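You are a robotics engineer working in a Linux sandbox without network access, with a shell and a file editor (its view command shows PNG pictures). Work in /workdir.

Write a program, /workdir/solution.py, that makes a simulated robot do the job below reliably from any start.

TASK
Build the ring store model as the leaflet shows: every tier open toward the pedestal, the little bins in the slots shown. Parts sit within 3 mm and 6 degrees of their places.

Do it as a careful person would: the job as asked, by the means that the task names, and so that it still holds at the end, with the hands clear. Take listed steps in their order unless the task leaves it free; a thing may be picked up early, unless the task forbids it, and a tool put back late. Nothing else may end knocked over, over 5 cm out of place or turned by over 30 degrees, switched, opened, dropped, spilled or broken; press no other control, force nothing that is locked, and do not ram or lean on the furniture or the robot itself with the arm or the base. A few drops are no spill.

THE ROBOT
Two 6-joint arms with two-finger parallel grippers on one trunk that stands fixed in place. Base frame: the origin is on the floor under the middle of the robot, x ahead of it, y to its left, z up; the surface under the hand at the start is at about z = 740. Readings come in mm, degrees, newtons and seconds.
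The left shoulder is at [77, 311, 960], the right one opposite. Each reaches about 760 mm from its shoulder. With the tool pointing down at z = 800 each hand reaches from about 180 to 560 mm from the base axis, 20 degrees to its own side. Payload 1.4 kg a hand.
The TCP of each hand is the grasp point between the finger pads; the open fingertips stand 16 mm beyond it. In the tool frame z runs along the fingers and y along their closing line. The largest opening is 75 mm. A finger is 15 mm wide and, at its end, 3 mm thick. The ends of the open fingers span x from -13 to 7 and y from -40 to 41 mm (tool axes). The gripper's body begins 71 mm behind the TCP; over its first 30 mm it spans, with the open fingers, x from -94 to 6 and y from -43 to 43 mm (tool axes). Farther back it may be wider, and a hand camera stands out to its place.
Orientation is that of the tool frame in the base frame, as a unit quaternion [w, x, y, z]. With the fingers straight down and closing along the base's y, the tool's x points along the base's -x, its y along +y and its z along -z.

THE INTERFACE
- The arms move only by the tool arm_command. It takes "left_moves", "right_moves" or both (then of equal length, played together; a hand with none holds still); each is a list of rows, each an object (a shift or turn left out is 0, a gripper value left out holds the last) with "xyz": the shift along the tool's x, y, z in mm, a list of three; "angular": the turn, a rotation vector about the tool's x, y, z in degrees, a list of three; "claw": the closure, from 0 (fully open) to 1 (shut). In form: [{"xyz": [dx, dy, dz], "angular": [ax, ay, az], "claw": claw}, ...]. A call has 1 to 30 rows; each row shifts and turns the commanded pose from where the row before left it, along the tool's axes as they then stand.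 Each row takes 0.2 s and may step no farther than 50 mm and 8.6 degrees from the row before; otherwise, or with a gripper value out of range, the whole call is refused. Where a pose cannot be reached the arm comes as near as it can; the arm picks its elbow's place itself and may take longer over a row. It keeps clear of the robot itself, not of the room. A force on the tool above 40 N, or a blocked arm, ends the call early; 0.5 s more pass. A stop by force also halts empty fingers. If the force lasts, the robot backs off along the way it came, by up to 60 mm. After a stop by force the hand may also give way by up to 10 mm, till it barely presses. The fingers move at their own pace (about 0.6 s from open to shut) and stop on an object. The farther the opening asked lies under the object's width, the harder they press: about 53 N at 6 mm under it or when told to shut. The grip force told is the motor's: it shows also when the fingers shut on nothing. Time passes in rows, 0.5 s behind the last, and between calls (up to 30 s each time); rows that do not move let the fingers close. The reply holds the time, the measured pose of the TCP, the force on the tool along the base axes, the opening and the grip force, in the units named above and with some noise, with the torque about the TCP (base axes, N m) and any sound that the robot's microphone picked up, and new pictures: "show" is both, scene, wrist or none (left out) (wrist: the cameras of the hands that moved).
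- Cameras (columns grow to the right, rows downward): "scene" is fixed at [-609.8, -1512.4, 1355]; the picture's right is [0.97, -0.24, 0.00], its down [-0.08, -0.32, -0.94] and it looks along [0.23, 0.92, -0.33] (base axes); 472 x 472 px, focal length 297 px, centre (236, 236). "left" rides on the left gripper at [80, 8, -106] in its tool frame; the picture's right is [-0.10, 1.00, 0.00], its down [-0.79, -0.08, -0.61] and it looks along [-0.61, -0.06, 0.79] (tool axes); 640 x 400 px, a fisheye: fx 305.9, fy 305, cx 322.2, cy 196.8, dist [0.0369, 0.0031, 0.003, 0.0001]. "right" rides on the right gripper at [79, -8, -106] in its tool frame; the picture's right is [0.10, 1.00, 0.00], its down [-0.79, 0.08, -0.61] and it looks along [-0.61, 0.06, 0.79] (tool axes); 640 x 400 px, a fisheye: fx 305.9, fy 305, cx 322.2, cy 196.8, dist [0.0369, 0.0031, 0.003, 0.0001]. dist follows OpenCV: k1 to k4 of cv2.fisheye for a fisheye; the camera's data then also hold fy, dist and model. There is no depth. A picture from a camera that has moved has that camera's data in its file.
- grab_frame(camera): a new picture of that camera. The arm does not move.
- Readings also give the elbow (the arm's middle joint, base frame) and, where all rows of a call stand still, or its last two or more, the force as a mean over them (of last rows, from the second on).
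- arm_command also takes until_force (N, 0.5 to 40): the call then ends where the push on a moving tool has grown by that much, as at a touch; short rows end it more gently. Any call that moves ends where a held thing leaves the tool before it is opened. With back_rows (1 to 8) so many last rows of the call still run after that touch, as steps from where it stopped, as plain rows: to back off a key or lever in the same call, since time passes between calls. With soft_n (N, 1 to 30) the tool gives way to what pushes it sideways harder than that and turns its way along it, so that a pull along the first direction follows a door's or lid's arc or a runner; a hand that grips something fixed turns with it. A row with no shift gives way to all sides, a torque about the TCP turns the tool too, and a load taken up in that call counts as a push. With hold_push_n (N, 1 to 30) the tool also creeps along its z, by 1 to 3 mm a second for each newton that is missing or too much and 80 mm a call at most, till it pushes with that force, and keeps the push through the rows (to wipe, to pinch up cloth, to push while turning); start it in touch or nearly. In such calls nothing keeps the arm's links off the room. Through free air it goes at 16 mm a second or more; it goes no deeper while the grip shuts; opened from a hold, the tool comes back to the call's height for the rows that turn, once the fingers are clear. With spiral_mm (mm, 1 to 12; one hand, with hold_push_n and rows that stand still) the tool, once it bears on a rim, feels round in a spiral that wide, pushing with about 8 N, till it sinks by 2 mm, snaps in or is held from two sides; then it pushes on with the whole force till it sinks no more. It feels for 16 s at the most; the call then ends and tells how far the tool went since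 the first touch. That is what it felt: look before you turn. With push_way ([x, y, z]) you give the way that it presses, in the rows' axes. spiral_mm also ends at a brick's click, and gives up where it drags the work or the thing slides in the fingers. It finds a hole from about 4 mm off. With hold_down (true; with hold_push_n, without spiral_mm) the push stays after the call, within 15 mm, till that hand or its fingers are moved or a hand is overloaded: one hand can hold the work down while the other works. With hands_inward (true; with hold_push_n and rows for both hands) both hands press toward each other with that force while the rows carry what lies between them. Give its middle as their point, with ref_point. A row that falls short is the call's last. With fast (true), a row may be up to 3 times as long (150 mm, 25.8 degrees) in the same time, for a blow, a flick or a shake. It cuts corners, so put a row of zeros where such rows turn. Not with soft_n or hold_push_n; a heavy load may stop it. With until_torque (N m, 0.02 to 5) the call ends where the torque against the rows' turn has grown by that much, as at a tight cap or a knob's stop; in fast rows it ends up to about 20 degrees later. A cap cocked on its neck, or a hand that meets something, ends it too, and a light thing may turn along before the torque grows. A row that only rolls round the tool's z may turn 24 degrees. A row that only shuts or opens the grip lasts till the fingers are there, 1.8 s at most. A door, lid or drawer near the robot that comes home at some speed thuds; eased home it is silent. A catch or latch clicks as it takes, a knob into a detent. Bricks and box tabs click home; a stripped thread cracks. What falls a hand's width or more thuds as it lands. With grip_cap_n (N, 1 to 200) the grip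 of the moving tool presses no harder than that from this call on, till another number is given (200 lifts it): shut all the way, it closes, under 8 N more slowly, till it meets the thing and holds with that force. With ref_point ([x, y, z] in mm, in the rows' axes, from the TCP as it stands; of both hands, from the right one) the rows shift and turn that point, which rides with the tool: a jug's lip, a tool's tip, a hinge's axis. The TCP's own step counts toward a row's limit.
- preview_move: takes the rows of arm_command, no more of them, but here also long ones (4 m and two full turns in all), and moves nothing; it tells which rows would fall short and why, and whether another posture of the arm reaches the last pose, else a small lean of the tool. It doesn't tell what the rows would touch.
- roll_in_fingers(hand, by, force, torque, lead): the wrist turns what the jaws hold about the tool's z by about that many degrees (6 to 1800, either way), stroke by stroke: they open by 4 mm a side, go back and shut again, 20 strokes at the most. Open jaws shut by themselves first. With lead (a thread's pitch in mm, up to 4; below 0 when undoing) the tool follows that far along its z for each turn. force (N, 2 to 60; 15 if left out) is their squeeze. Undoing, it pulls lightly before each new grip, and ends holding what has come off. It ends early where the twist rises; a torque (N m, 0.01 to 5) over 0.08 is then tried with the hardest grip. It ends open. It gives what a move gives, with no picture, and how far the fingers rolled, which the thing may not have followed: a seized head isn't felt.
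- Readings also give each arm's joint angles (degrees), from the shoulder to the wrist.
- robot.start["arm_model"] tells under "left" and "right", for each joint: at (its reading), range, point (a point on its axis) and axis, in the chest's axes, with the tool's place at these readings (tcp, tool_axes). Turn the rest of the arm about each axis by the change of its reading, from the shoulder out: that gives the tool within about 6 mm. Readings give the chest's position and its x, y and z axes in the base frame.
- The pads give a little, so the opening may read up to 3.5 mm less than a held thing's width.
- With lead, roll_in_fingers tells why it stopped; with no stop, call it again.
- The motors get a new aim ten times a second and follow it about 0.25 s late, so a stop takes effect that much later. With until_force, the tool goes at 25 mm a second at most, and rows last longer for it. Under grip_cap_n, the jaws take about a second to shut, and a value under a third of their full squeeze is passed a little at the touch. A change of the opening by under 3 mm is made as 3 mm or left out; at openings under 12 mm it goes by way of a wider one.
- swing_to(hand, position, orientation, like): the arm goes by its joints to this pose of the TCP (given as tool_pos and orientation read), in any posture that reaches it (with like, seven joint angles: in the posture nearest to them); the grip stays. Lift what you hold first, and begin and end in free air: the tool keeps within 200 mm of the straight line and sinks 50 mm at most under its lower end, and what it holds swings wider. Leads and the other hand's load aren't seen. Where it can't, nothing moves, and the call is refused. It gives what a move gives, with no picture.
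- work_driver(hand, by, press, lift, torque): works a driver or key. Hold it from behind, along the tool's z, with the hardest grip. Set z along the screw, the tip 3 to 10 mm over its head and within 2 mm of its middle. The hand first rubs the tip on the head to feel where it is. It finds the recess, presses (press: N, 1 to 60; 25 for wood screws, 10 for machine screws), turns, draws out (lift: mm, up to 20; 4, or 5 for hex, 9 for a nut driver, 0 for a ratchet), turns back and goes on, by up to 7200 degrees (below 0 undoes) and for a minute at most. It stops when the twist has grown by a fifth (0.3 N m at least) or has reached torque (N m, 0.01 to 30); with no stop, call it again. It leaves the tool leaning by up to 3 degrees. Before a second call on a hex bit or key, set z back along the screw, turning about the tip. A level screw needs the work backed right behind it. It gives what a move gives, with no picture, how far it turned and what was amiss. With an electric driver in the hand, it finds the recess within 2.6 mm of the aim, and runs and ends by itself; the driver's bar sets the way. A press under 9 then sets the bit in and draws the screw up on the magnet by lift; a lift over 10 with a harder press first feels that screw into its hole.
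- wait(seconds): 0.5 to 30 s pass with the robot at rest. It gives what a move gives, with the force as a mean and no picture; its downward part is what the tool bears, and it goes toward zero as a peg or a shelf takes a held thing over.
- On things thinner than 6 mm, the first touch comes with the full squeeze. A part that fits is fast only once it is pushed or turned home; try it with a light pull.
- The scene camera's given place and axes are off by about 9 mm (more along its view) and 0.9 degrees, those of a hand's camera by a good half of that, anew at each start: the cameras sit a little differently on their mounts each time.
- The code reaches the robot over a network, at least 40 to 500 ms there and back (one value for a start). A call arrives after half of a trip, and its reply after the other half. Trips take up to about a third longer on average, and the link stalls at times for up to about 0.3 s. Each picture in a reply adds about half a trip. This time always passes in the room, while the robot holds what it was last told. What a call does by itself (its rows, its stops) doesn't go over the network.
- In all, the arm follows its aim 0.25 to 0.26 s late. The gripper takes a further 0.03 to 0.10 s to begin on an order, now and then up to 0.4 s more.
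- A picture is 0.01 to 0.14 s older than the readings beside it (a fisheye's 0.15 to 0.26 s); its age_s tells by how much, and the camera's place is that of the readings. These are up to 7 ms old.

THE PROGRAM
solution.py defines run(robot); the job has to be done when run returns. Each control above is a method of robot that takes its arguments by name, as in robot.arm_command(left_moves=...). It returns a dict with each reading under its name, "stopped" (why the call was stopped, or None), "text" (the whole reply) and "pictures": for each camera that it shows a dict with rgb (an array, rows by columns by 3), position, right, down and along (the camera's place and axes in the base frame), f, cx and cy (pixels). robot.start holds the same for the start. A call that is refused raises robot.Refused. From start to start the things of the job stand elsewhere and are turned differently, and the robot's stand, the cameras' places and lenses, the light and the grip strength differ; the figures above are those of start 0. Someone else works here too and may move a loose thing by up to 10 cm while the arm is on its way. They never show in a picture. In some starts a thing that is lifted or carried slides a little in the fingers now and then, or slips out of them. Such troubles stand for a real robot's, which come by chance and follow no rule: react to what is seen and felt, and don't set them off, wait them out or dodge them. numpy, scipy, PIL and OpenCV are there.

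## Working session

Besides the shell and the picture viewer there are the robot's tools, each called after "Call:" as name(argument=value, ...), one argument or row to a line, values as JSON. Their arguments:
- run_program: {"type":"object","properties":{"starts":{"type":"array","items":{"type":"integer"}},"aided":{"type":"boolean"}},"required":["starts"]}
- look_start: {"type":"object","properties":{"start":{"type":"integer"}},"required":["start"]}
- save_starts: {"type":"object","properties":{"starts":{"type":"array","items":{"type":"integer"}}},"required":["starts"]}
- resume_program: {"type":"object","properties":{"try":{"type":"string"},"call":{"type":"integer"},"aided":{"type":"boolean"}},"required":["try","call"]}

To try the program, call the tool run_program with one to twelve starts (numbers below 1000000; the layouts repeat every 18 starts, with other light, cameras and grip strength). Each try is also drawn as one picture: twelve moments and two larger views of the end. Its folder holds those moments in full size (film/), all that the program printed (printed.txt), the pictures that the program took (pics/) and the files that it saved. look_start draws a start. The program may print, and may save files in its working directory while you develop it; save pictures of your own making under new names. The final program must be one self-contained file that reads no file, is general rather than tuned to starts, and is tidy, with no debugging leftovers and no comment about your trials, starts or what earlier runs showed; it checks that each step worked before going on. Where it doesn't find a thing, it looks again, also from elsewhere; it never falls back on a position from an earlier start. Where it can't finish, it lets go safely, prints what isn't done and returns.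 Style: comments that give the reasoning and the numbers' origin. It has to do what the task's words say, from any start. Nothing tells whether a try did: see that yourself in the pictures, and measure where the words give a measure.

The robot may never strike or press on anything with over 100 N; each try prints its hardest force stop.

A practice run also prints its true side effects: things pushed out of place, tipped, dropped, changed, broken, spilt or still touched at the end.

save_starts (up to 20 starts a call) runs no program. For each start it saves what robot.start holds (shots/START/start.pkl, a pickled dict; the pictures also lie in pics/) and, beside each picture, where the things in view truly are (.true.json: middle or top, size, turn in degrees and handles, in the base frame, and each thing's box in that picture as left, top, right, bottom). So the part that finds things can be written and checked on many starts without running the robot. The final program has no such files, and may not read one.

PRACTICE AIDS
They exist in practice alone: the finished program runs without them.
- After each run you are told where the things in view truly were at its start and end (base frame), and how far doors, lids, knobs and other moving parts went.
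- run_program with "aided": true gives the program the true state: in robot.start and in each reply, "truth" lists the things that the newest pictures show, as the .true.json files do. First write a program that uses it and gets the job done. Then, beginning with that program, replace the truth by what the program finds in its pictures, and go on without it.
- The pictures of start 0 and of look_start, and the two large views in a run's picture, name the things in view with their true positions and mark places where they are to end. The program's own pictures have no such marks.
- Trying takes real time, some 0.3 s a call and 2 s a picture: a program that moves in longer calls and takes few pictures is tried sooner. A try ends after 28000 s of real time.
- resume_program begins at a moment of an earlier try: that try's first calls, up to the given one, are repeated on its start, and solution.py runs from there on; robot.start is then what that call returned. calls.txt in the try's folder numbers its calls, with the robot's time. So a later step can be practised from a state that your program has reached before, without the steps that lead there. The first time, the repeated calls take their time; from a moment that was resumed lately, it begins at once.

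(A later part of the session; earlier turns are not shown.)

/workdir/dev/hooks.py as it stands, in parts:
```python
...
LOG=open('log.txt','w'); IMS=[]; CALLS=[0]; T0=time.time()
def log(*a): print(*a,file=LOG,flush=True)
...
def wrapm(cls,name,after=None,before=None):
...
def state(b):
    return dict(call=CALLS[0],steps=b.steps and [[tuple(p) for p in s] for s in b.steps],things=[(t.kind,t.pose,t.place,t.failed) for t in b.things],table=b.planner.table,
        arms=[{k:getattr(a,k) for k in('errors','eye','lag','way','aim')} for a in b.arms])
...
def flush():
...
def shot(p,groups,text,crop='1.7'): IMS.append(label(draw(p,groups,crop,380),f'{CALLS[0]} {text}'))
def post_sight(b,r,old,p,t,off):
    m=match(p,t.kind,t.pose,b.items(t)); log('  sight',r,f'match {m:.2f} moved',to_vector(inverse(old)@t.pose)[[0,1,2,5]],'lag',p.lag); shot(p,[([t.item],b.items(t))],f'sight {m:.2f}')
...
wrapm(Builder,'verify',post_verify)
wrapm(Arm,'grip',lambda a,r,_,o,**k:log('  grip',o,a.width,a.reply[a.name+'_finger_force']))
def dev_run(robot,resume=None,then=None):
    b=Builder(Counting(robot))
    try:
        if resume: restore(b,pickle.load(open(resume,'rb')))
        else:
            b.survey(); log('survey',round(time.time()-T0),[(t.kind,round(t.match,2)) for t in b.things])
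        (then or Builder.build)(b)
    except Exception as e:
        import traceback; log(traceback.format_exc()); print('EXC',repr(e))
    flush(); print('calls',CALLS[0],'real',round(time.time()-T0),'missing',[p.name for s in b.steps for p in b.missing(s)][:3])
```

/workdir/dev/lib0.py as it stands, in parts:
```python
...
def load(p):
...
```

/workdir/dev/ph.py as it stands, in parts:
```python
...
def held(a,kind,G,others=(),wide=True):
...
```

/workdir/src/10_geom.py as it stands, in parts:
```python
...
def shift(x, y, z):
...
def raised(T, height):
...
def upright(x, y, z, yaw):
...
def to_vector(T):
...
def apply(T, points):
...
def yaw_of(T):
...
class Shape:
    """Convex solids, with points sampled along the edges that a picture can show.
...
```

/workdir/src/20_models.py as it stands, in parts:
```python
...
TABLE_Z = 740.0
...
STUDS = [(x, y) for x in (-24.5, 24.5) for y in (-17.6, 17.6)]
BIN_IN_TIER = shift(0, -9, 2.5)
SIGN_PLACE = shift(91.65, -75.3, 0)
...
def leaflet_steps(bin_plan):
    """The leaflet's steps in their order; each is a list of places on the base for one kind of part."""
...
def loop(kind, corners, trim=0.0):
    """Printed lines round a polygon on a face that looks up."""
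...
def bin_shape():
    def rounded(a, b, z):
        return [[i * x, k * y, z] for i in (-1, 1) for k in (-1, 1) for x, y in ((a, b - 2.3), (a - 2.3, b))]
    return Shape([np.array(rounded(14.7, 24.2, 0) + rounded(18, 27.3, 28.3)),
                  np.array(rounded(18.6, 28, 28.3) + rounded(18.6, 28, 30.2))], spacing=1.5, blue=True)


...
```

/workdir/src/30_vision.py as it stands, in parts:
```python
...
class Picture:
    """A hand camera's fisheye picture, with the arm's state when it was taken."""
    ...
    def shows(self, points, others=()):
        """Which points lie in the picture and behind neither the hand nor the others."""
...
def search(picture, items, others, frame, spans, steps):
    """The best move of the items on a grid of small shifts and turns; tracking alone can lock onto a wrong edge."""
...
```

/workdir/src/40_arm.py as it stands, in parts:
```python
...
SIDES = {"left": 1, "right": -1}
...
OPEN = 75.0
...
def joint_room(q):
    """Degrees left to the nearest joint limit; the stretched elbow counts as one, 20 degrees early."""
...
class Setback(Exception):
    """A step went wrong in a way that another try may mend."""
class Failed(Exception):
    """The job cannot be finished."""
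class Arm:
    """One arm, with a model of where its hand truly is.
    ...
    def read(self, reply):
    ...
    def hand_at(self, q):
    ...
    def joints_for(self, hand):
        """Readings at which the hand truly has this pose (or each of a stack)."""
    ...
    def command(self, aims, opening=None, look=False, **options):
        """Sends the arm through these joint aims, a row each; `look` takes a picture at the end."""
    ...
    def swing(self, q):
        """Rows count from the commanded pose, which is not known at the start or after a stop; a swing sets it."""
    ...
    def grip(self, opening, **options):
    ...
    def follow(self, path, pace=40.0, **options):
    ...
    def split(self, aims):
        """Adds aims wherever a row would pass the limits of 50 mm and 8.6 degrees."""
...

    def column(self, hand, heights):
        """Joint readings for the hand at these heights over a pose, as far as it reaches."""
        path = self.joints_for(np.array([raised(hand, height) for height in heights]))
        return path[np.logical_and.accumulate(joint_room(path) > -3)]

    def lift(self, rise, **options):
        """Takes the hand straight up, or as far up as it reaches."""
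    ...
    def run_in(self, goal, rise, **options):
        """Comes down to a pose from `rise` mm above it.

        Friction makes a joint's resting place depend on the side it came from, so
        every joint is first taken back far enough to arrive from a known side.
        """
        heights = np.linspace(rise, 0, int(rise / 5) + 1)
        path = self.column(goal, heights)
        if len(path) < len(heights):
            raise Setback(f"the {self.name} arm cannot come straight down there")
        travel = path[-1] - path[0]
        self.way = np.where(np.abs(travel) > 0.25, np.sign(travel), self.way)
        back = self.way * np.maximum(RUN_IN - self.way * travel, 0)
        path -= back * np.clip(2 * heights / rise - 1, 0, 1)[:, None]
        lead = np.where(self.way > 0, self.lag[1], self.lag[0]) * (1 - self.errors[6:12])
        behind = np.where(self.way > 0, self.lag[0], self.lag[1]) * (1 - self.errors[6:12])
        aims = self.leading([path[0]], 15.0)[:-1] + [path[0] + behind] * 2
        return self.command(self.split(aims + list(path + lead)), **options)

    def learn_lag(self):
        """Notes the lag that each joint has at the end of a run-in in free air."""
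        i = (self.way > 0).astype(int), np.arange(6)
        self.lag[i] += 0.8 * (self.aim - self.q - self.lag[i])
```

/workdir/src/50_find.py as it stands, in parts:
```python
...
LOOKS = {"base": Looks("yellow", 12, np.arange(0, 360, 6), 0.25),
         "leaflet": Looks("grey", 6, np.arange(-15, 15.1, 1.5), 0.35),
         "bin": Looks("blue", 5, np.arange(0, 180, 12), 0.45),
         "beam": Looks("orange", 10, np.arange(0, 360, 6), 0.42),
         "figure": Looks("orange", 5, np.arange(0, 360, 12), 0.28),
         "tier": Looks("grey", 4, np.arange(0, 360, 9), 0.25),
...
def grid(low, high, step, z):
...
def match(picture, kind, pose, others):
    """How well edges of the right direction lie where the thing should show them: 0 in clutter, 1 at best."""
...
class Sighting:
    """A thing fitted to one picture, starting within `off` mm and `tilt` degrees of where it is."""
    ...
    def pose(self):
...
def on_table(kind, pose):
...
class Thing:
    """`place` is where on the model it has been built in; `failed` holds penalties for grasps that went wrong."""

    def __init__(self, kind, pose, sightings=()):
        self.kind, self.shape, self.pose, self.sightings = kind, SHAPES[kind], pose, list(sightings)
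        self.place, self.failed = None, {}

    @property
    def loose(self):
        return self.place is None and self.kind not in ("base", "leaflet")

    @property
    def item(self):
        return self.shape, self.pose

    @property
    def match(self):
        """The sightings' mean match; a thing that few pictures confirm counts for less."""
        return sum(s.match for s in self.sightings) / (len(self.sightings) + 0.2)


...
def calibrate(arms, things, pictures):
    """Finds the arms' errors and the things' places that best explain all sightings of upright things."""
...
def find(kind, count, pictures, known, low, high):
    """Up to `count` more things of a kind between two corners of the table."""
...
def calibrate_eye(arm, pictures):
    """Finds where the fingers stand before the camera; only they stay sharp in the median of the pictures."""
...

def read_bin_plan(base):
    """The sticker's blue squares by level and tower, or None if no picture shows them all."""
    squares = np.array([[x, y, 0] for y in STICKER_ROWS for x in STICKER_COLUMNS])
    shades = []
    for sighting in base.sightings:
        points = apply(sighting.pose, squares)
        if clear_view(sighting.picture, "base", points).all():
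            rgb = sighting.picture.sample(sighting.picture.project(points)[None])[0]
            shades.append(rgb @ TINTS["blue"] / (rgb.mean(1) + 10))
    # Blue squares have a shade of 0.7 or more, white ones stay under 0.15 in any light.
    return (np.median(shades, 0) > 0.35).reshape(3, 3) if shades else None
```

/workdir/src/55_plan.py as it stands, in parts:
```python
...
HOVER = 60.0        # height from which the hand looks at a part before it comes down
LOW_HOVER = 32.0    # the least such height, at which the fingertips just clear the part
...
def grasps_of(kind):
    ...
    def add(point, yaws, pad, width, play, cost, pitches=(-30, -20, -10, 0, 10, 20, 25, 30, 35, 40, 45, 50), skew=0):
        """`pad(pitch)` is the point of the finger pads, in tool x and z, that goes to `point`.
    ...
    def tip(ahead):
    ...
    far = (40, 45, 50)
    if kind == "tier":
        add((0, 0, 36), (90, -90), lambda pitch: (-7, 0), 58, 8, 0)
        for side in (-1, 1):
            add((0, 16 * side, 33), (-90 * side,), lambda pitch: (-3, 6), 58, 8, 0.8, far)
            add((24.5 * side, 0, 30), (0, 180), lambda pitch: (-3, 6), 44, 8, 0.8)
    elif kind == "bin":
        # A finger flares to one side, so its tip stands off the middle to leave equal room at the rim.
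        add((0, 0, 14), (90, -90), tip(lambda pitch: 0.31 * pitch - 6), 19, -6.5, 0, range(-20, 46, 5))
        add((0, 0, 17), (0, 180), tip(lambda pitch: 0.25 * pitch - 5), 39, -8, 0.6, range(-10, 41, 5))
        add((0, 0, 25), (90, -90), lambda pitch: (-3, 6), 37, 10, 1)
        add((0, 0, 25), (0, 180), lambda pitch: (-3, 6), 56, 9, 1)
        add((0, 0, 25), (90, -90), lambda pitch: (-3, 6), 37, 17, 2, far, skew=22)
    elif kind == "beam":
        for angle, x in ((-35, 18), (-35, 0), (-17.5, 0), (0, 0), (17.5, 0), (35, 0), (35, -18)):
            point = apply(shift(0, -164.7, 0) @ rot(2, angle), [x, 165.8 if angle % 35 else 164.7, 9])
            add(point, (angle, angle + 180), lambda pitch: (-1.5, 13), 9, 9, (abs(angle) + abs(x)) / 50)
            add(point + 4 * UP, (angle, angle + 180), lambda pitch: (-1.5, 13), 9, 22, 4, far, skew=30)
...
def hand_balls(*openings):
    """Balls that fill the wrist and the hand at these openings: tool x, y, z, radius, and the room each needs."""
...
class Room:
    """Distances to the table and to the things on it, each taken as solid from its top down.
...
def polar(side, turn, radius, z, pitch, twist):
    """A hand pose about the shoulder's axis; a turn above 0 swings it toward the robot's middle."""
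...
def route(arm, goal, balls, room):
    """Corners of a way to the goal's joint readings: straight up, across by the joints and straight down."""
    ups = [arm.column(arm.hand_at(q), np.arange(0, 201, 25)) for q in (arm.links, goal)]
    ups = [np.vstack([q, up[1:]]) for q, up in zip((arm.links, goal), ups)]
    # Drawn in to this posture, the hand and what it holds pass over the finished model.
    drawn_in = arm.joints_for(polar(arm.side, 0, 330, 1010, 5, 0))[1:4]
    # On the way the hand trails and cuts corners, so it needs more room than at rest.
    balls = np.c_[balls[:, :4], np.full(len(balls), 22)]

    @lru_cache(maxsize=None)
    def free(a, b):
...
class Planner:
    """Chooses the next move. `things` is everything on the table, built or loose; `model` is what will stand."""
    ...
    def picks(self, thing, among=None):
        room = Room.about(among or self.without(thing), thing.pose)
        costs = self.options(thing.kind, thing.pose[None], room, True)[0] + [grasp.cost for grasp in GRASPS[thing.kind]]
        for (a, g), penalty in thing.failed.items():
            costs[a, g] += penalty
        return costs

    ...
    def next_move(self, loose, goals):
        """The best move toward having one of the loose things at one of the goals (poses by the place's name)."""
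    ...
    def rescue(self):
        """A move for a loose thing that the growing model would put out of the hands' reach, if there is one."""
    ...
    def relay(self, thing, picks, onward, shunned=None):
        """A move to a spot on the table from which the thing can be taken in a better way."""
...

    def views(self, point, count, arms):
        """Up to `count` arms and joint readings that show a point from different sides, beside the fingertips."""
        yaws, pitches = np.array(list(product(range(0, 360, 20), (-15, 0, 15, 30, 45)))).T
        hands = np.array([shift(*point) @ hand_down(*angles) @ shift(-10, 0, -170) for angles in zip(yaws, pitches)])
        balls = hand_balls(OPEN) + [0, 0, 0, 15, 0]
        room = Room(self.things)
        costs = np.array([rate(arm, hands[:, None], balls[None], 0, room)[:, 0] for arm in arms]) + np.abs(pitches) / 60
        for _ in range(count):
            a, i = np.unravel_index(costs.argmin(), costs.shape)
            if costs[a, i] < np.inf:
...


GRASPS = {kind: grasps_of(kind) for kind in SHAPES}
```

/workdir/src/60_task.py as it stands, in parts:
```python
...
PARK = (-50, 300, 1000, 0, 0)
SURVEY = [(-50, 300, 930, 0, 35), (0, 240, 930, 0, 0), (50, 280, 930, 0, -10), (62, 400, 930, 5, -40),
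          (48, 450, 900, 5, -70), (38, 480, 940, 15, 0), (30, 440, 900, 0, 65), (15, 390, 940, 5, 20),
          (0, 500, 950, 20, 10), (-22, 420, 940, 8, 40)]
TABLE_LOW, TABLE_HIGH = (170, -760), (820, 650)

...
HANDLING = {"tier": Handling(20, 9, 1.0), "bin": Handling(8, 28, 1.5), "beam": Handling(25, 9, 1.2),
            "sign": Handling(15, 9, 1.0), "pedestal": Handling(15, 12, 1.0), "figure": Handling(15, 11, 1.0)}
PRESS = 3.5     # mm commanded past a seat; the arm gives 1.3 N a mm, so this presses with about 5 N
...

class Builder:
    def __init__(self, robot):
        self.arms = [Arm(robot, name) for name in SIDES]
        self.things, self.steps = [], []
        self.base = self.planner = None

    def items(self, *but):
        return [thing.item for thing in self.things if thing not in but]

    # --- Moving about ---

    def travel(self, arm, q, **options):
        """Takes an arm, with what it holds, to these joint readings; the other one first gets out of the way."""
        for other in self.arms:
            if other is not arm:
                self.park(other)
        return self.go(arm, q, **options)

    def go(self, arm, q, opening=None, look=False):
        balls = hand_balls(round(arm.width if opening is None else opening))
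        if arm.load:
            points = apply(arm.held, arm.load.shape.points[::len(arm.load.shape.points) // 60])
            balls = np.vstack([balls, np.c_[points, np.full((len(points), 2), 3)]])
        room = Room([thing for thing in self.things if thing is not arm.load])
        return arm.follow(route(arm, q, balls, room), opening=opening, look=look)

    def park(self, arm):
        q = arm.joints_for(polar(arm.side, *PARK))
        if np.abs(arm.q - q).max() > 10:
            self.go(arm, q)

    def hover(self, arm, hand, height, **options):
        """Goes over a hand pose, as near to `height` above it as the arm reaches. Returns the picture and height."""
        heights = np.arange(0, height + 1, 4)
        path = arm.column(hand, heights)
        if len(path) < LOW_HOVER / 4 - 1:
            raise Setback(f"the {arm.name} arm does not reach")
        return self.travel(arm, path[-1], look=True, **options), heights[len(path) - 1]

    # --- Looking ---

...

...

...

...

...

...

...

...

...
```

```bash
cd /workdir && python - <<'E'
s=open('src/20_models.py').read()
s=s.replace("BIN_IN_TIER = shift(0, -9, 2.5)","BIN_IN_TIER = shift(0, -9.7, 2.5)    # as in the leaflet's view from above: flush with the rails' front")
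s=s.replace('''    return Shape([np.array(rounded(14.7, 24.2, 0) + rounded(18, 27.3, 28.3)),
                  np.array(rounded(18.6, 28, 28.3) + rounded(18.6, 28, 30.2))], spacing=1.5, blue=True)''','''    mouth = np.array([[-15.9, -25.3, 30.2], [15.9, -25.3, 30.2], [15.9, 25.3, 30.2], [-15.9, 25.3, 30.2]])
    return Shape([np.array(rounded(14.7, 24.2, 0) + rounded(18, 27.3, 28.3)),
                  np.array(rounded(18.6, 28, 28.3) + rounded(18.6, 28, 30.2))], loop(STEP, mouth, 0.06), 1.5, blue=True)''')
open('src/20_models.py','w').write(s)

s=open('src/40_arm.py').read()
s=s.replace('''    def column(self, hand, heights):
        """Joint readings for the hand at these heights over a pose, as far as it reaches."""
        path = self.joints_for(np.array([raised(hand, height) for height in heights]))
        return path[np.logical_and.accumulate(joint_room(path) > -3)]
''','''    def column(self, hand, heights, spare=-4):
        """Joint readings for the hand at these heights over a pose, as far as the joints have `spare` degrees left."""
        path = self.joints_for(np.array([raised(hand, height) for height in heights]))
        return path[np.logical_and.accumulate(joint_room(path) > spare)]
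''')
s=s.replace('''        heights = np.linspace(rise, 0, int(rise / 5) + 1)
        path = self.column(goal, heights)
        if len(path) < len(heights):
            raise Setback(f"the {self.name} arm cannot come straight down there")
''','''        path = self.column(goal, np.linspace(0, rise, int(rise / 4) + 1))[::-1]
        if len(path) < 3:
            raise Setback(f"the {self.name} arm cannot come straight down there")
''')
s=s.replace("path -= back * np.clip(2 * heights / rise - 1, 0, 1)[:, None]","path -= back * np.linspace(1, -0.5, len(path)).clip(0)[:, None]")
s=s.replace('''        return self.command(self.split(aims + list(path + lead)), **options)

    def learn_lag(self):
        """Notes the lag that each joint has at the end of a run-in in free air."""
        i = (self.way > 0).astype(int), np.arange(6)
        self.lag[i] += 0.8 * (self.aim - self.q - self.lag[i])
''','''        return self.command(self.split(aims + list(path + lead)), **options)

    def learn_lag(self):
        """Notes the joints' lag after a run-in in free air; they stick and slip, so one reading counts only in part."""
        i = (self.way > 0).astype(int), np.arange(6)
        self.lag[i] += 0.6 * (self.aim - self.q - self.lag[i])

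    def line_up(self, goal, rise, within):
        """Runs in to a pose until the joint readings put the hand within so many mm of it sideways."""
        for attempt in range(6):
            self.run_in(goal, 12 if attempt else rise)
            self.learn_lag()
            miss = self.hand[:3, 3] - goal[:3, 3]
            if np.linalg.norm(miss * [1, 1, 0.4]) < within * (1 + attempt / 6):
                break
        return self.command([self.aim], look=True)
''')
open('src/40_arm.py','w').write(s)

s=open('src/55_plan.py').read()
s=s.replace('''        add((0, 0, 14), (90, -90), tip(lambda pitch: 0.31 * pitch - 6), 19, -6.5, 0, range(-20, 46, 5))
        add((0, 0, 17), (0, 180), tip(lambda pitch: 0.25 * pitch - 5), 39, -8, 0.6, range(-10, 41, 5))''','''        add((0, 0, 14), (90, -90), tip(lambda pitch: 0.31 * pitch - 6), 16, -7.5, 0, range(-20, 46, 5))
        add((0, 0, 17), (0, 180), tip(lambda pitch: 0.25 * pitch - 5), 36, -9, 0.6, range(-10, 41, 5))''')
s=s.replace('''        for (a, g), penalty in thing.failed.items():
            costs[a, g] += penalty
''','''        for arm, failed in thing.failed:
            turns = [np.linalg.norm(grasp.hand[:3, :3] - failed.hand[:3, :3]) for grasp in GRASPS[thing.kind]]
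            costs[self.arms.index(arm)] += 1.5 * (1 - np.array(turns) / 0.5).clip(0)
''')
s=s.replace("ups = [arm.column(arm.hand_at(q), np.arange(0, 201, 25)) for","ups = [arm.column(arm.hand_at(q), np.arange(0, 201, 25), 0) for")
open('src/55_plan.py','w').write(s)
s=open('src/50_find.py').read()
s=s.replace("`failed` holds penalties for grasps that went wrong","`failed` lists the arms and grasps that went wrong").replace("self.place, self.failed = None, {}","self.place, self.failed = None, []")
open('src/50_find.py','w').write(s)

s=open('src/60_task.py').read()
a=s.index('class Builder:')
s=s[:a]+'''class Builder:
    """Builds the model; `things` is all that is known to be on the table, the base first."""

    def __init__(self, robot):
        self.arms = [Arm(robot, name) for name in SIDES]
        self.things, self.steps = [], []
        self.base = self.planner = None

    def items(self, *but, move=np.eye(4)):
        return [(thing.shape, move @ thing.pose) for thing in self.things if thing not in but]

    # --- Moving about ---

    def travel(self, arm, q, **options):
        """Takes an arm, with what it holds, to these joint readings; the other one first gets out of the way."""
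        for other in self.arms:
            if other is not arm:
                self.park(other)
        return self.go(arm, q, **options)

    def go(self, arm, q, opening=None, look=False):
        balls = hand_balls(round(arm.width if opening is None else opening))
        if arm.load:
            points = apply(arm.held, arm.load.shape.points[::len(arm.load.shape.points) // 60])
            balls = np.vstack([balls, np.c_[points, np.full((len(points), 2), 3)]])
        room = Room([thing for thing in self.things if thing is not arm.load])
        return arm.follow(route(arm, q, balls, room), opening=opening, look=look)

    def park(self, arm):
        q = arm.joints_for(polar(arm.side, *PARK))
        if np.abs(arm.q - q).max() > 10:
            self.go(arm, q)

    def hover(self, arm, hand, height, **options):
        """Goes over a hand pose, as near to `height` above it as the arm reaches. Returns a picture and the height."""
        heights = np.arange(0, height + 1, 4)
        path = arm.column(hand, heights, -1)
        if len(path) < LOW_HOVER / 4:
            raise Setback(f"the {arm.name} arm does not reach over there")
        return self.travel(arm, path[-1], look=True, **options), heights[len(path) - 1]

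    # --- Looking ---

    def look_round(self, change):
        pictures = []
        for arm in self.arms:
            pictures += [arm.follow([arm.joints_for(polar(arm.side, *pose))], look=True) for pose in SURVEY + change]
            arm.follow([arm.joints_for(polar(arm.side, *PARK))])
        return pictures

    def survey(self):
        """Calibrates the arms on the base, reads the bin plan and finds the parts."""
        for arm in self.arms:
            arm.swing(arm.joints_for(polar(arm.side, *PARK)))
        pictures, sightings = [], []
        for change in SURVEY_CHANGES:
            new = self.look_round(change)
            pictures += new
            fingers = min(calibrate_eye(arm, [p for p in pictures if p.arm is arm]) for arm in self.arms)
            sightings += filter(None, map(sight_base, new))
            plan = read_bin_plan(sightings)
            if fingers > 0.5 and plan is not None and all(sum(s.picture.arm is arm for s in sightings) > 1 for arm in self.arms):
                break
        else:
            raise Failed("the cameras do not show the base with its bin plan")
        self.base = Thing("base", on_table("base", max(sightings, key=lambda s: s.count).pose), sightings)
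        self.things.append(self.base)
        calibrate(self.arms, self.things, pictures)
        self.steps = leaflet_steps(plan)
        places = sum(self.steps, [])
        y = self.base.pose[1, 3]
        self.things += find("leaflet", 1, pictures, self.things, (540, y - 120), (900, y + 120))
        # The coloured parts come first: once known, they cannot be taken for grey ones.
        needed = {kind: sum(place.kind == kind for place in places)
                  for kind in ("bin", "beam", "figure", "tier", "sign", "pedestal")}
        for kind, count in needed.items():
            self.things += find(kind, count, pictures, self.things, TABLE_LOW, TABLE_HIGH)
        calibrate(self.arms, self.things, pictures)
        self.planner = Planner(self.arms, self.things, [Thing(p.kind, self.base.pose @ p.pose) for p in places])
        for kind, count in needed.items():
            while sum(thing.kind == kind for thing in self.things) < count and self.seek(kind):
                pass

    def seek(self, kind, near=None):
        """Looks for one more thing of a kind: round a point if one is given, then all over the table."""
        points = [(point, 2) for point in grid((300, -600), (660, 600), 170, TABLE_Z)]
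        if near is not None:
            points = [(np.r_[near[:2], TABLE_Z], 4)] + sorted(points, key=lambda p: np.linalg.norm(p[0] - near))
        pictures = []
        for point, count in points:
            for arm, q in self.planner.views(point, count, self.arms):
                pictures.append(self.travel(arm, q, opening=OPEN, look=True))
                found = find(kind, 1, pictures[-6:], self.things, point[:2] - 160, point[:2] + 160)
                if found and len(found[0].sightings) > 1:
                    self.things += found
                    return True
        return False

    def sight(self, picture, thing, off):
        """Corrects a loose thing's pose from a close picture; raises Lost if it is not about where it was."""
        turns = (0, 180) if thing.kind == "tier" and off > 5 else (0,)
        sightings = [Sighting(picture, thing.kind, thing.pose @ rot(2, turn), self.items(thing), off) for turn in turns]
        best = max(sightings, key=lambda sighting: sighting.match)
        if best.match < LOOKS[thing.kind].least:
            raise Lost(thing, f"a {thing.kind} is not where it was")
        thing.pose = upright(*best.pose[:3, 3], yaw_of(best.pose))
        if best is not sightings[0]:
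            raise Setback("a tier stands the other way round")

    def sight_load(self, picture, others):
        """Corrects the held part's pose in the hand, where it may have slid. Returns how well it shows."""
        arm, hand = picture.arm, picture.hand
        kind, shape, poses = arm.load.kind, arm.load.shape, [hand @ arm.held]
        poses.append(search(picture, [(shape, poses[0])], others, hand, (6, 2, 6, 0, 9, 0), (1, 1, 1, 1, 1.5, 1))[0] @ poses[0])
        fits = [track(picture, [(shape, pose)], others, hand, (2, 1, 2, 0.7, 2, 0.7), (3, 2, 2)) for pose in poses]
        poses = [fit.move @ pose for fit, pose in zip(fits, poses)]
        matches = [match(picture, kind, pose, others) for pose in poses]
        slid = int(matches[1] > 1.05 * matches[0])
        arm.held = inverse(hand) @ poses[slid]
        return matches[slid]

    def sight_site(self, picture, goal, others):
        """How the model as built so far lies in this picture, as a move from where it is thought to be."""
        built = [thing.item for thing in self.things if thing.place or thing is self.base]
        move = search(picture, built, others, goal, (6, 6, 4, 0, 0, 0), (1.2, 1.2, 2, 1, 1, 1))[0]
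        built = [(shape, move @ pose) for shape, pose in built]
        fit = track(picture, built, others, move @ goal, (3, 3, 3, 0.5, 0.5, 0.5), (4, 3, 2))
        if fit.score < 0.55:
            raise Setback("the model does not show where it was")
        return fit.move @ move

    # --- Picking and placing ---

    def pick(self, arm, thing, grasp):
        picture, rise = self.hover(arm, thing.pose @ grasp.pick, HOVER, opening=grasp.entry)
        self.sight(picture, thing, 8)
        for attempt in range(3):
            picture = arm.line_up(thing.pose @ grasp.pick, 12 if attempt else rise, 2)
            self.sight(picture, thing, 4)
            if np.linalg.norm((inverse(thing.pose @ grasp.pick) @ picture.hand)[:3, 3]) < 4:
                break
        else:
            raise Setback(f"the fingers do not get round the {thing.kind}")
        arm.grip(grasp.width + 12 if grasp.entry < grasp.width else 0, grip_cap_n=HANDLING[thing.kind].squeeze)
        # Closing fingers centre the part between them, and turn it into line.
        arm.load, arm.held = thing, inverse(picture.hand) @ thing.pose @ grasp.pick @ inverse(grasp.hand)
        arm.held[1, 3] = inverse(grasp.hand)[1, 3]
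        self.check_grip(arm, grasp)
        arm.lift(25)
        self.check_grip(arm, grasp)

    def check_grip(self, arm, grasp):
        # A bin's walls meet the tapered fingers at an opening that depends on how deep and aslant they stand.
        if abs(arm.width - grasp.width) > (7 if grasp.entry < grasp.width else 4.2):
            thing = arm.load
            self.release(arm, grasp)
            raise Lost(thing, f"the {thing.kind} is not in the fingers")

    def release(self, arm, grasp):
        """Lets go, and looks at the part from above."""
        arm.load.pose, arm.load = arm.hand @ arm.held, None
        arm.grip(grasp.entry)
        return arm.lift(45, look=True)

    def set_down(self, arm, grasp, spot):
        thing = arm.load
        picture, rise = self.hover(arm, spot @ inverse(arm.held), 40)
        self.check_grip(arm, grasp)
        self.sight_load(picture, self.items(thing))
        arm.run_in(raised(spot, -PRESS) @ inverse(arm.held), rise)
        picture = self.release(arm, grasp)
        thing.pose = on_table(thing.kind, thing.pose)
        self.sight(picture, thing, 5)

    def seat(self, arm, grasp, goal):
        """Sets the held part onto its pegs. Each picture shows both it and the model, so the arm's errors cancel."""
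        thing, handling, site = arm.load, HANDLING[arm.load.kind], np.eye(4)

        def measure(picture):
            nonlocal site
            self.check_grip(arm, grasp)
            if self.sight_load(picture, self.items(thing, move=site)) < 0.8 * LOOKS[thing.kind].least:
                raise Setback(f"the {thing.kind} has slid too far in the fingers")
            site = self.sight_site(picture, goal, [(thing.shape, picture.hand @ arm.held)])
            return offset(thing.kind, site @ goal, picture.hand @ arm.held)

        picture, rise = self.hover(arm, goal @ inverse(arm.held), handling.clear + 28)
        measure(picture)
        for attempt in range(8):
            over = raised(site @ goal, handling.clear) @ inverse(arm.held)
            picture = arm.line_up(over, 12 if attempt else max(rise - handling.clear, 12), handling.play)
            aside, height, turn = measure(picture)
            if aside > handling.play * (1.5 + attempt / 4):
                continue
            path = arm.column(picture.hand, np.linspace(0, -height - PRESS, 6)[1:])
            aside, height, turn = measure(arm.follow(path, 3, look=True))
            if height < 2.2 and aside < 1.7 + attempt / 8:
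                return
            arm.lift(handling.clear)
        raise Setback(f"the {thing.kind} does not go home")

    def sits(self, picture, thing, goal):
        """Whether a part that has been let go sits in its place; if it does not, its pose is corrected."""
        site = self.sight_site(picture, goal, [thing.item])
        sighting = Sighting(picture, thing.kind, site @ goal, self.items(thing, move=site), 5)
        if sighting.match < LOOKS[thing.kind].least:
            raise Lost(thing, f"the {thing.kind} is not where it was put")
        aside, height, turn = offset(thing.kind, site @ goal, sighting.pose)
        # The task allows 3 mm and 6 degrees; the rest is left for the measurement's own error.
        good = aside < 2.3 and height < 2.5 and turn < 4
        thing.pose = goal if good else inverse(site) @ sighting.pose
        return good

    def carry(self, move):
        arm, thing, grasp = move.arm, move.thing, move.grasp
        for _ in range(3):
            self.pick(arm, thing, grasp)
            if move.place is None:
                return self.set_down(arm, grasp, move.goal)
            self.seat(arm, grasp, move.goal)
            if self.sits(self.release(arm, grasp), thing, move.goal):
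                thing.place = move.place
                return
        raise Failed(f"the {move.place} does not stay in its place")

    def attempt(self, move):
        """Carries out a move. After a setback the hand is empty again and all is where it is thought to be."""
        arm, thing = move.arm, move.thing
        try:
            return self.carry(move)
        except Setback as setback:
            print(f"Trying again: {setback}.")
            lost = isinstance(setback, Lost)
        thing.failed.append((arm, move.grasp))
        if arm.load:
            try:
                self.check_grip(arm, move.grasp)
                arm.lift(HOVER)
                self.set_down(arm, move.grasp, self.planner.refuge(move))
            except Lost:
                lost = True
        arm.lift(HOVER / 2)
        if lost:
            self.things.remove(thing)
            if not self.seek(thing.kind, thing.pose[:3, 3]):
                raise Failed(f"a {thing.kind} is nowhere to be found upright on the table")

    def missing(self, places):
        return [place for place in places if not any(thing.place == place.name for thing in self.things)]

    def build(self):
        for _ in range(6):
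            if move := self.planner.rescue():
                self.attempt(move)
            else:
                break
        for step in filter(None, self.steps):
            kind = step[0].kind
            for _ in range(10 * len(step)):
                places = self.missing(step)
                loose = [thing for thing in self.things if thing.loose and thing.kind == kind]
                if not places or not loose and not self.seek(kind):
                    break
                if loose:
                    move = self.planner.next_move(loose, {place.name: self.base.pose @ place.pose for place in places})
                    if move.cost == np.inf:
                        raise Failed(f"neither hand can take a {kind} and set it in")
                    self.attempt(move)
            if self.missing(step):
                raise Failed(f"a {kind} could not be set in")
        for arm in self.arms:
            self.park(arm)
'''
s=s.replace('''SURVEY = [(-50,''','''SURVEY = np.array([(-50,''').replace('''(-22, 420, 940, 8, 40)]
''','''(-22, 420, 940, 8, 40)])
SURVEY_CHANGES = np.array([(0, 0, 0, 0, 0), (6, -30, 35, 0, -20), (-6, -15, 20, 5, 20)])      # for further rounds
''')
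s=s.replace('''class Builder:''','''class Lost(Setback):
    def __init__(self, thing, why):
        super().__init__(why)


class Builder:''')
open('src/60_task.py','w').write(s)

s=open('src/55_plan.py').read()
s=s.replace('''    def views(self''','''    def refuge(self, move):
        """A spot to set down what a move has picked up."""
        picks = np.array([[0 if arm is move.arm and grasp is move.grasp else np.inf for grasp in GRASPS[move.thing.kind]]
                          for arm in self.arms])
        move = self.relay(move.thing, picks, 0)
        if move.cost == np.inf:
            raise Failed(f"there is no room to set the {move.thing.kind} down")
        return move.goal

    def views(self''')
open('src/55_plan.py','w').write(s)
s=open('src/50_find.py').read()
s=s.replace("def read_bin_plan(base):","def read_bin_plan(sightings):").replace("    for sighting in base.sightings:\n        points","    for sighting in sightings:\n        points")
open('src/50_find.py','w').write(s)

s=open('dev/hooks.py').read()
a=s.index('def post_sight'); b=s.index("wrapm(Arm,'grip'")
s=s[:a]+'''REC=[]
def rec(b,p,tag,**k): REC.append(dict(tag=tag,call=p.call,h=p.arm.name,pose=p.pose,eye=p.arm.eye,w=p.arm.width,things=[(t.kind,t.pose,t.place) for t in b.things],**k))
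_pi=Picture.__init__
def pinit(p,arm): _pi(p,arm); p.call=CALLS[0]
Picture.__init__=pinit
_sight=Builder.sight
def sight(b,p,t,off):
    old=t.pose; rec(b,p,'sight',i=b.things.index(t),off=off)
    try: _sight(b,p,t,off)
    finally:
        m=match(p,t.kind,t.pose,b.items(t)); log(f'  sight {m:.2f} moved',to_vector(inverse(old)@t.pose)[[0,1,2,5]].round(1)); shot(p,[([t.item],b.items(t))],f'sight {m:.2f}','1.7' if m>.25 else '4')
Builder.sight=sight
LAST={}
def post_load(b,r,old,p,others): LAST['load']=(r,to_vector(p.arm.held@inverse(old))); rec(b,p,'load',i=b.things.index(p.arm.load),old=old,held=p.arm.held)
wrapm(Builder,'sight_load',post_load,lambda b,p,o:p.arm.held)
_track=track
def track(*a,**k): LAST['fit']=_track(*a,**k); return LAST['fit']
def post_site(b,site,_,p,goal,others):
    score=LAST['fit'].score; built=[(t.shape,site@t.pose) for t in b.things if t.place or t is b.base]; a=p.arm; rec(b,p,'site',goal=goal,site=site); LAST['site']=site,score
    if a.load:
        rel=to_vector(inverse(site@goal)@others[0][1]).round(1); log(f"  {CALLS[0]} rel {rel} site {to_vector(inverse(goal)@site@goal)[:3].round(1)} {score:.2f} load {LAST['load'][0]:.2f} {LAST['load'][1][[0,2,4]].round(1)} f {a.force.round()}")
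        shot(p,[(others,built),(built,others)],f'{rel[:3]}')
wrapm(Builder,'sight_site',post_site)
_offset=offset
def offset(k,g,T): LAST['off']=_offset(k,g,T),to_vector(inverse(g)@T); return LAST['off'][0]
def post_sits(b,r,_,p,t,goal):
    log('  sits',r,np.array(LAST['off'][0]).round(1),LAST['off'][1][[0,1,2,5]].round(1),f"site {LAST['site'][1]:.2f}"); shot(p,[([t.item],[(Shape([box(-900,900,-900,900,-900,900)],spacing=900),t.pose)])],f'done {r}','2.2')
wrapm(Builder,'sits',post_sits)
_print=print
def print(*a,**k):
    _print(*a,**k)
    if 'file' not in k: _print('!!',*a,file=LOG,flush=True)
'''+s[b:]
s=s.replace("t.place,t.failed) for t in b.things],table","t.place,[]) for t in b.things],table").replace("    flush(); print('calls'","    pickle.dump(REC,open('rec.pkl','wb')); flush(); print('calls'")
open('dev/hooks.py','w').write(s)
E
cat > solution.py <<'E'
exec(open('/workdir/dev/hooks.py').read())
def run(robot): dev_run(robot)
E
cat > dev/sum.sh <<'E'
#!/bin/bash
# compact view of a run's log: $1 dir, $2 from call
awk -v c=${2:-0} -v e=${3:-99999} '/^== call/{on=($3>=c&&$3<=e)} on' /workdir/runs/$1/log.txt | sed 's/  */ /g; s/\[ /[/g; s/ \]/]/g' | cut -c1-170
E
chmod +x dev/sum.sh; python -c "exec(open('/workdir/dev/dev.py').read())"
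```

```text
(no output)
```

Call:
run_program(
  starts=[3,0],
)

```text
start 3: the program ran to its end; ended at 1693 s after 478 calls; force stops 6, the hardest at 44 N; side effects: none; picture: runs/023_start3/film.png
truly, at the start (base frame, mm): model base middle [445.0, -10.0, 751.0], turned -90.0 degrees; rack tier middle [274.0, 192.0, 762.0], turned -3.0 degrees; rack tier middle [277.0, 62.0, 762.0], turned -81.0 degrees; rack tier middle [289.0, 434.0, 762.0], turned 105.0 degrees; model bin middle [275.0, -49.0, 755.0], turned 60.0 degrees; model bin middle [598.0, -246.0, 755.0], turned -18.0 degrees; rack tier middle [305.0, 305.0, 762.0], turned 178.0 degrees; rack tier middle [365.0, 198.0, 762.0], turned 144.0 degrees; rack tier middle [372.0, 407.0, 762.0], turned -5.0 degrees; model bin middle [295.0, -347.0, 755.0], turned 83.0 degrees; model bin middle [441.0, -361.0, 755.0], turned 70.0 degrees; rack tier middle [685.0, 313.0, 762.0], turned 143.0 degrees; rack tier middle [467.0, 280.0, 762.0], turned 65.0 degrees; rack tier middle [471.0, 431.0, 762.0], turned 53.0 degrees; model bin middle [365.0, -230.0, 755.0], turned 61.0 degrees; model bin middle [595.0, -163.0, 755.0], turned -166.0 degrees
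truly, at the end (base frame, mm): model base middle [445.0, -10.0, 751.0], turned -90.0 degrees; rack tier middle [489.0, -91.0, 776.0], turned -126.0 degrees; rack tier middle [419.0, -75.0, 783.0], turned 38.0 degrees; rack tier middle [515.0, -10.0, 854.0], turned -90.0 degrees; model bin middle [457.0, -17.0, 770.0], turned -41.0 degrees; model bin middle [511.0, -10.0, 811.0], turned -89.0 degrees; rack tier middle [514.0, -10.0, 776.0], turned -90.0 degrees; rack tier middle [489.0, 71.0, 815.0], turned -55.0 degrees; rack tier middle [489.0, 71.0, 776.0], turned -55.0 degrees; model bin middle [510.0, -8.0, 850.0], turned 90.0 degrees; model bin middle [486.0, -89.0, 772.0], turned 55.0 degrees; rack tier middle [373.0, -47.0, 783.0], turned -80.0 degrees; rack tier middle [515.0, -10.0, 815.0], turned -90.0 degrees; rack tier middle [489.0, 71.0, 854.0], turned -55.0 degrees; model bin middle [360.0, 4.0, 769.0], turned 50.0 degrees; model bin middle [640.0, -166.0, 756.0], turned -100.0 degrees
Trying again: the left arm fell short: stopped in row 6 (left hand): the held thing left the tool; the commanded pose is now the measured one.
Trying again: a tier is not where it was.
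Trying again: a tier is not where it was.
Trying again: a tier is not where it was.
Trying again: a bin is not where it was.
Trying again: the right arm fell short: stopped in row 10 (right hand): the arm was blocked (hand on something outside); the commanded pose is now the measured one.
Trying again: the right arm fell short: stopped in row 10 (right hand): the force on the tool passed its limit at 40 N (the readings are from after the stop); the commanded pose is now the measured one.
Trying again: a bin is not where it was.
Trying again: a bin is not where it was.
Trying again: a bin is not where it was.
Trying again: the right arm fell short: stopped in row 11 (right hand): the force on the tool passed its limit at 40 N (the readings are from after the stop); the commanded pose is now the measured one.
Trying again: a bin is not where it was.
Trying again: the right arm fell short: stopped in row 3 (right hand): the force on the tool passed its limit at 40 N (the readings are from after the stop); the commanded pose is now the measured one.
Trying again: the right arm fell short: stopped in row 13 (right hand): the force on the tool passed its limit at 40 N (the readings are from after the stop); the commanded pose is now the measured one.
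Trying again: the right arm fell short: stopped in row 13 (right hand): the force on the tool passed its limit at 40 N (the readings are from after the stop); the commanded pose is now the measured one.
Trying again: the right arm fell short: stopped in row 27 (right hand): the force on the tool passed its limit at 44 N (the readings are from after the stop); the commanded pose is now the measured one.
EXC Failed('neither hand can take a bin and set it in')
calls 478 real 747 missing ['bin 3 of the left tower', 'beam', 'sign']

start 0: the program ran to its end; ended at 1485 s after 511 calls; force stops 0; side effects: rm tier21 is still touched; picture: runs/023_start0/film.png
truly, at the start (base frame, mm): model base middle [478.0, 46.0, 751.0], turned -88.0 degrees; rack tier middle [290.0, 257.0, 762.0], turned -37.0 degrees; rack tier middle [384.0, 250.0, 762.0], turned 79.0 degrees; rack tier middle [295.0, 474.0, 762.0], turned 49.0 degrees; model bin middle [372.0, -393.0, 755.0], turned 97.0 degrees; model bin middle [334.0, -502.0, 755.0], turned 62.0 degrees; rack tier middle [294.0, 128.0, 762.0], turned -18.0 degrees; rack tier middle [465.0, 392.0, 762.0], turned -52.0 degrees; rack tier middle [331.0, 359.0, 762.0], turned 65.0 degrees; model bin middle [296.0, -402.0, 755.0], turned 144.0 degrees; model bin middle [420.0, -152.0, 755.0], turned -94.0 degrees; rack tier middle [482.0, 266.0, 762.0], turned 157.0 degrees; rack tier middle [683.0, 404.0, 762.0], turned 115.0 degrees; rack tier middle [414.0, 516.0, 762.0], turned 163.0 degrees; model bin middle [310.0, -110.0, 755.0], turned 70.0 degrees; model bin middle [513.0, -181.0, 755.0], turned -66.0 degrees
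truly, at the end (base frame, mm): model base middle [478.0, 46.0, 751.0], turned -88.0 degrees; rack tier middle [519.0, 129.0, 776.0], turned -53.0 degrees; rack tier middle [520.0, 128.0, 854.0], turned -53.0 degrees; rack tier middle [519.0, 129.0, 815.0], turned -53.0 degrees; model bin middle [523.0, -32.0, 811.0], turned 58.0 degrees; model bin middle [334.0, -502.0, 755.0], turned 62.0 degrees; rack tier middle [525.0, -33.0, 776.0], turned -122.0 degrees; rack tier middle [547.0, 49.0, 776.0], turned -87.0 degrees; rack tier middle [547.0, 49.0, 815.0], turned -88.0 degrees; model bin middle [291.0, -402.0, 755.0], turned 146.0 degrees; model bin middle [524.0, -30.0, 772.0], turned -122.0 degrees; rack tier middle [526.0, -33.0, 854.0], turned -122.0 degrees; rack tier middle [546.0, 51.0, 871.0], turned -87.0 degrees; rack tier middle [525.0, -33.0, 815.0], turned -122.0 degrees; model bin middle [517.0, 127.0, 772.0], turned 128.0 degrees; model bin middle [513.0, -181.0, 755.0], turned -66.0 degrees
Trying again: a bin is not where it was.
Trying again: a bin is not where it was.
Trying again: the tier has slid too far in the fingers.
Trying again: the tier does not go home.
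EXC Setback('no free way for the left arm')
calls 511 real 675 missing ['tier 3 of the middle tower', 'bin 3 of the left tower', 'bin 3 of the middle tower']
```

```bash
cd /workdir && grep -n -E "^==|^!!|call [0-9]+ \[" runs/023_start3/log.txt | sed 's/  */ /g' | cut -c1-150 | head -70
```

```text
2:== call 24 real 57 tier [301. 305. 179.] Lw58y90p10 cost 0.0 -> tier 1 of the left tower
6: call 32 ['stopped in row 6 (left hand): the held thing left the tool; the commanded pose is now the measured one']
7:!! Trying again: the left arm fell short: stopped in row 6 (left hand): the held thing left the tool; the commanded pose is now the measured one.
9:== call 38 real 76 tier [367. 422. -4.] Lw58y90p10 cost 0.0 -> tier 1 of the left tower
19:== call 56 real 98 tier [273. 203. -1.] Rw58y90p25 cost 0.1 -> tier 1 of the right tower
21:!! Trying again: a tier is not where it was.
22:== call 63 real 110 tier [292. 155. -2.] Rw58y90p20 cost 0.0 -> tier 1 of the right tower
31:== call 80 real 130 tier [ 302. 267. -168.] Lw58y90p25 cost 0.2 -> tier 1 of the middle tower
44:== call 109 real 172 bin [ 453. -355. 71.] Rw16y-90p15 cost 0.3 -> bin 1 of the right tower
54:== call 125 real 194 bin [ 539. -375. 90.] Rw16y-90p30 cost 0.6 -> bin 1 of the left tower
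65:== call 142 real 218 tier [361. 200. 145.] Lw58y90p10 cost 0.3 -> tier 2 of the left tower
76:== call 163 real 248 tier [286. 67. -80.] Rw44y-180p10 cost 0.8 -> tier 2 of the right tower
85:== call 178 real 266 tier [459. 292. 67.] Lw44y0p30 cost 1.2 -> tier 2 of the middle tower
95:== call 197 real 292 bin [279. -45. 61.] Rw16y90p15 cost 0.5 -> bin 2 of the right tower
112:== call 235 real 348 bin [ 608. -236. 163.] Rw16y-90p30 cost 1.3 -> bin 2 of the middle tower
132:== call 269 real 413 tier [461. 446. 54.] Lw58y-90p-10 cost 0.6 -> tier 3 of the left tower
141:== call 282 real 436 tier [277. 439. 106.] Lw44y0p30 cost 1.7 -> tier 3 of the middle tower
151:== call 305 real 476 tier [680. 323. 144.] Lw44y-180p40 cost 2.9 -> [ 530. 290. -135.]
157:== call 316 real 489 tier [ 529. 291. -135.] Lw58y90p35 cost 0.3 -> tier 3 of the right tower
160:!! Trying again: a tier is not where it was.
161:== call 327 real 503 tier [ 538. 264. -140.] Lw58y90p35 cost 0.3 -> tier 3 of the right tower
164:!! Trying again: a tier is not where it was.
165:== call 336 real 515 tier [ 557. 252. -139.] Lw58y90p35 cost 0.9 -> tier 3 of the right tower
175:== call 355 real 543 bin [ 374. -225. 62.] Rw36y0p20 cost 1.0 -> bin 3 of the right tower
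184:== call 370 real 568 bin [ 306. -343. 84.] Rw16y-90p5 cost 1.8 -> [ 320. -340. 150.]
190:== call 380 real 580 bin [ 322. -337. 149.] Rw16y-90p30 cost 0.5 -> bin 3 of the middle tower
201:== call 398 real 620 bin [ 602. -152. 15.] Rw36y0p25 cost 2.7 -> [ 560. -220. 75.]
207:!! Trying again: a bin is not where it was.
208:== call 410 real 639 bin [ 577. -171. 96.] Rw16y-90p30 cost 1.8 -> bin 3 of the left tower
210: call 416 ['stops so far: 1', 'stopped in row 10 (right hand): the arm was blocked (hand on something outside); the commanded pose is now the meas
211: call 417 ['stops so far: 1']
212:!! Trying again: the right arm fell short: stopped in row 10 (right hand): the arm was blocked (hand on something outside); the commanded pose is 
213: call 418 ['stops so far: 1']
214:== call 418 real 648 bin [ 587. -176. 95.] Rw16y-90p35 cost 2.4 -> bin 3 of the left tower
215: call 419 ['stops so far: 2, the hardest at 40 N', 'stopped in row 10 (right hand): the force on the tool passed its limit at 40 N (the readings a
216: call 420 ['stops so far: 2, the hardest at 40 N']
217:!! Trying again: the right arm fell short: stopped in row 10 (right hand): the force on the tool passed its limit at 40 N (the readings are from a
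218: call 421 ['stops so far: 2, the hardest at 40 N']
219:== call 421 real 652 bin [ 587. -176. 95.] Rw16y-90p20 cost 3.1 -> [ 590. -190. 105.]
220: call 422 ['stops so far: 2, the hardest at 40 N']
222:!! Trying again: a bin is not where it was.
223: call 423 ['stops so far: 2, the hardest at 40 N']
224: call 424 ['stops so far: 2, the hardest at 40 N']
225: call 425 ['stops so far: 2, the hardest at 40 N']
226:== call 425 real 663 bin [ 609. -167. 93.] Rw16y-90p35 cost 0.8 -> bin 3 of the left tower
227: call 426 ['stops so far: 2, the hardest at 40 N']
228: call 427 ['stops so far: 2, the hardest at 40 N']
230:!! Trying again: a bin is not where it was.
231: call 428 ['stops so far: 2, the hardest at 40 N']
232: call 429 ['stops so far: 2, the hardest at 40 N']
233: call 430 ['stops so far: 2, the hardest at 40 N']
234: call 431 ['stops so far: 2, the hardest at 40 N']
235: call 432 ['stops so far: 2, the hardest at 40 N']
236: call 433 ['stops so far: 2, the hardest at 40 N']
237:== call 433 real 680 bin [ 607. -164. 92.] Rw16y-90p35 cost 0.8 -> bin 3 of the left tower
238: call 434 ['stops so far: 2, the hardest at 40 N']
240:!! Trying again: a bin is not where it was.
241: call 435 ['stops so far: 2, the hardest at 40 N']
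242: call 436 ['stops so far: 2, the hardest at 40 N']
243: call 437 ['stops so far: 2, the hardest at 40 N']
244: call 438 ['stops so far: 2, the hardest at 40 N']
245:== call 438 real 692 bin [ 635. -161. 80.] Rw37y-90p40S cost 4.3 -> [ 590. -190. 105.]
246: call 439 ['stops so far: 2, the hardest at 40 N']
247: call 440 ['stops so far: 2, the hardest at 40 N']
249: call 441 ['stops so far: 2, the hardest at 40 N']
250: call 442 ['stops so far: 2, the hardest at 40 N']
251: call 443 ['stops so far: 3, the hardest at 40 N', 'stopped in row 11 (right hand): the force on the tool passed its limit at 40 N (the readings a
252: call 444 ['stops so far: 3, the hardest at 40 N']
253:!! Trying again: the right arm fell short: stopped in row 11 (right hand): the force on the tool passed its limit at 40 N (the readings are from a
254: call 445 ['stops so far: 3, the hardest at 40 N']
```

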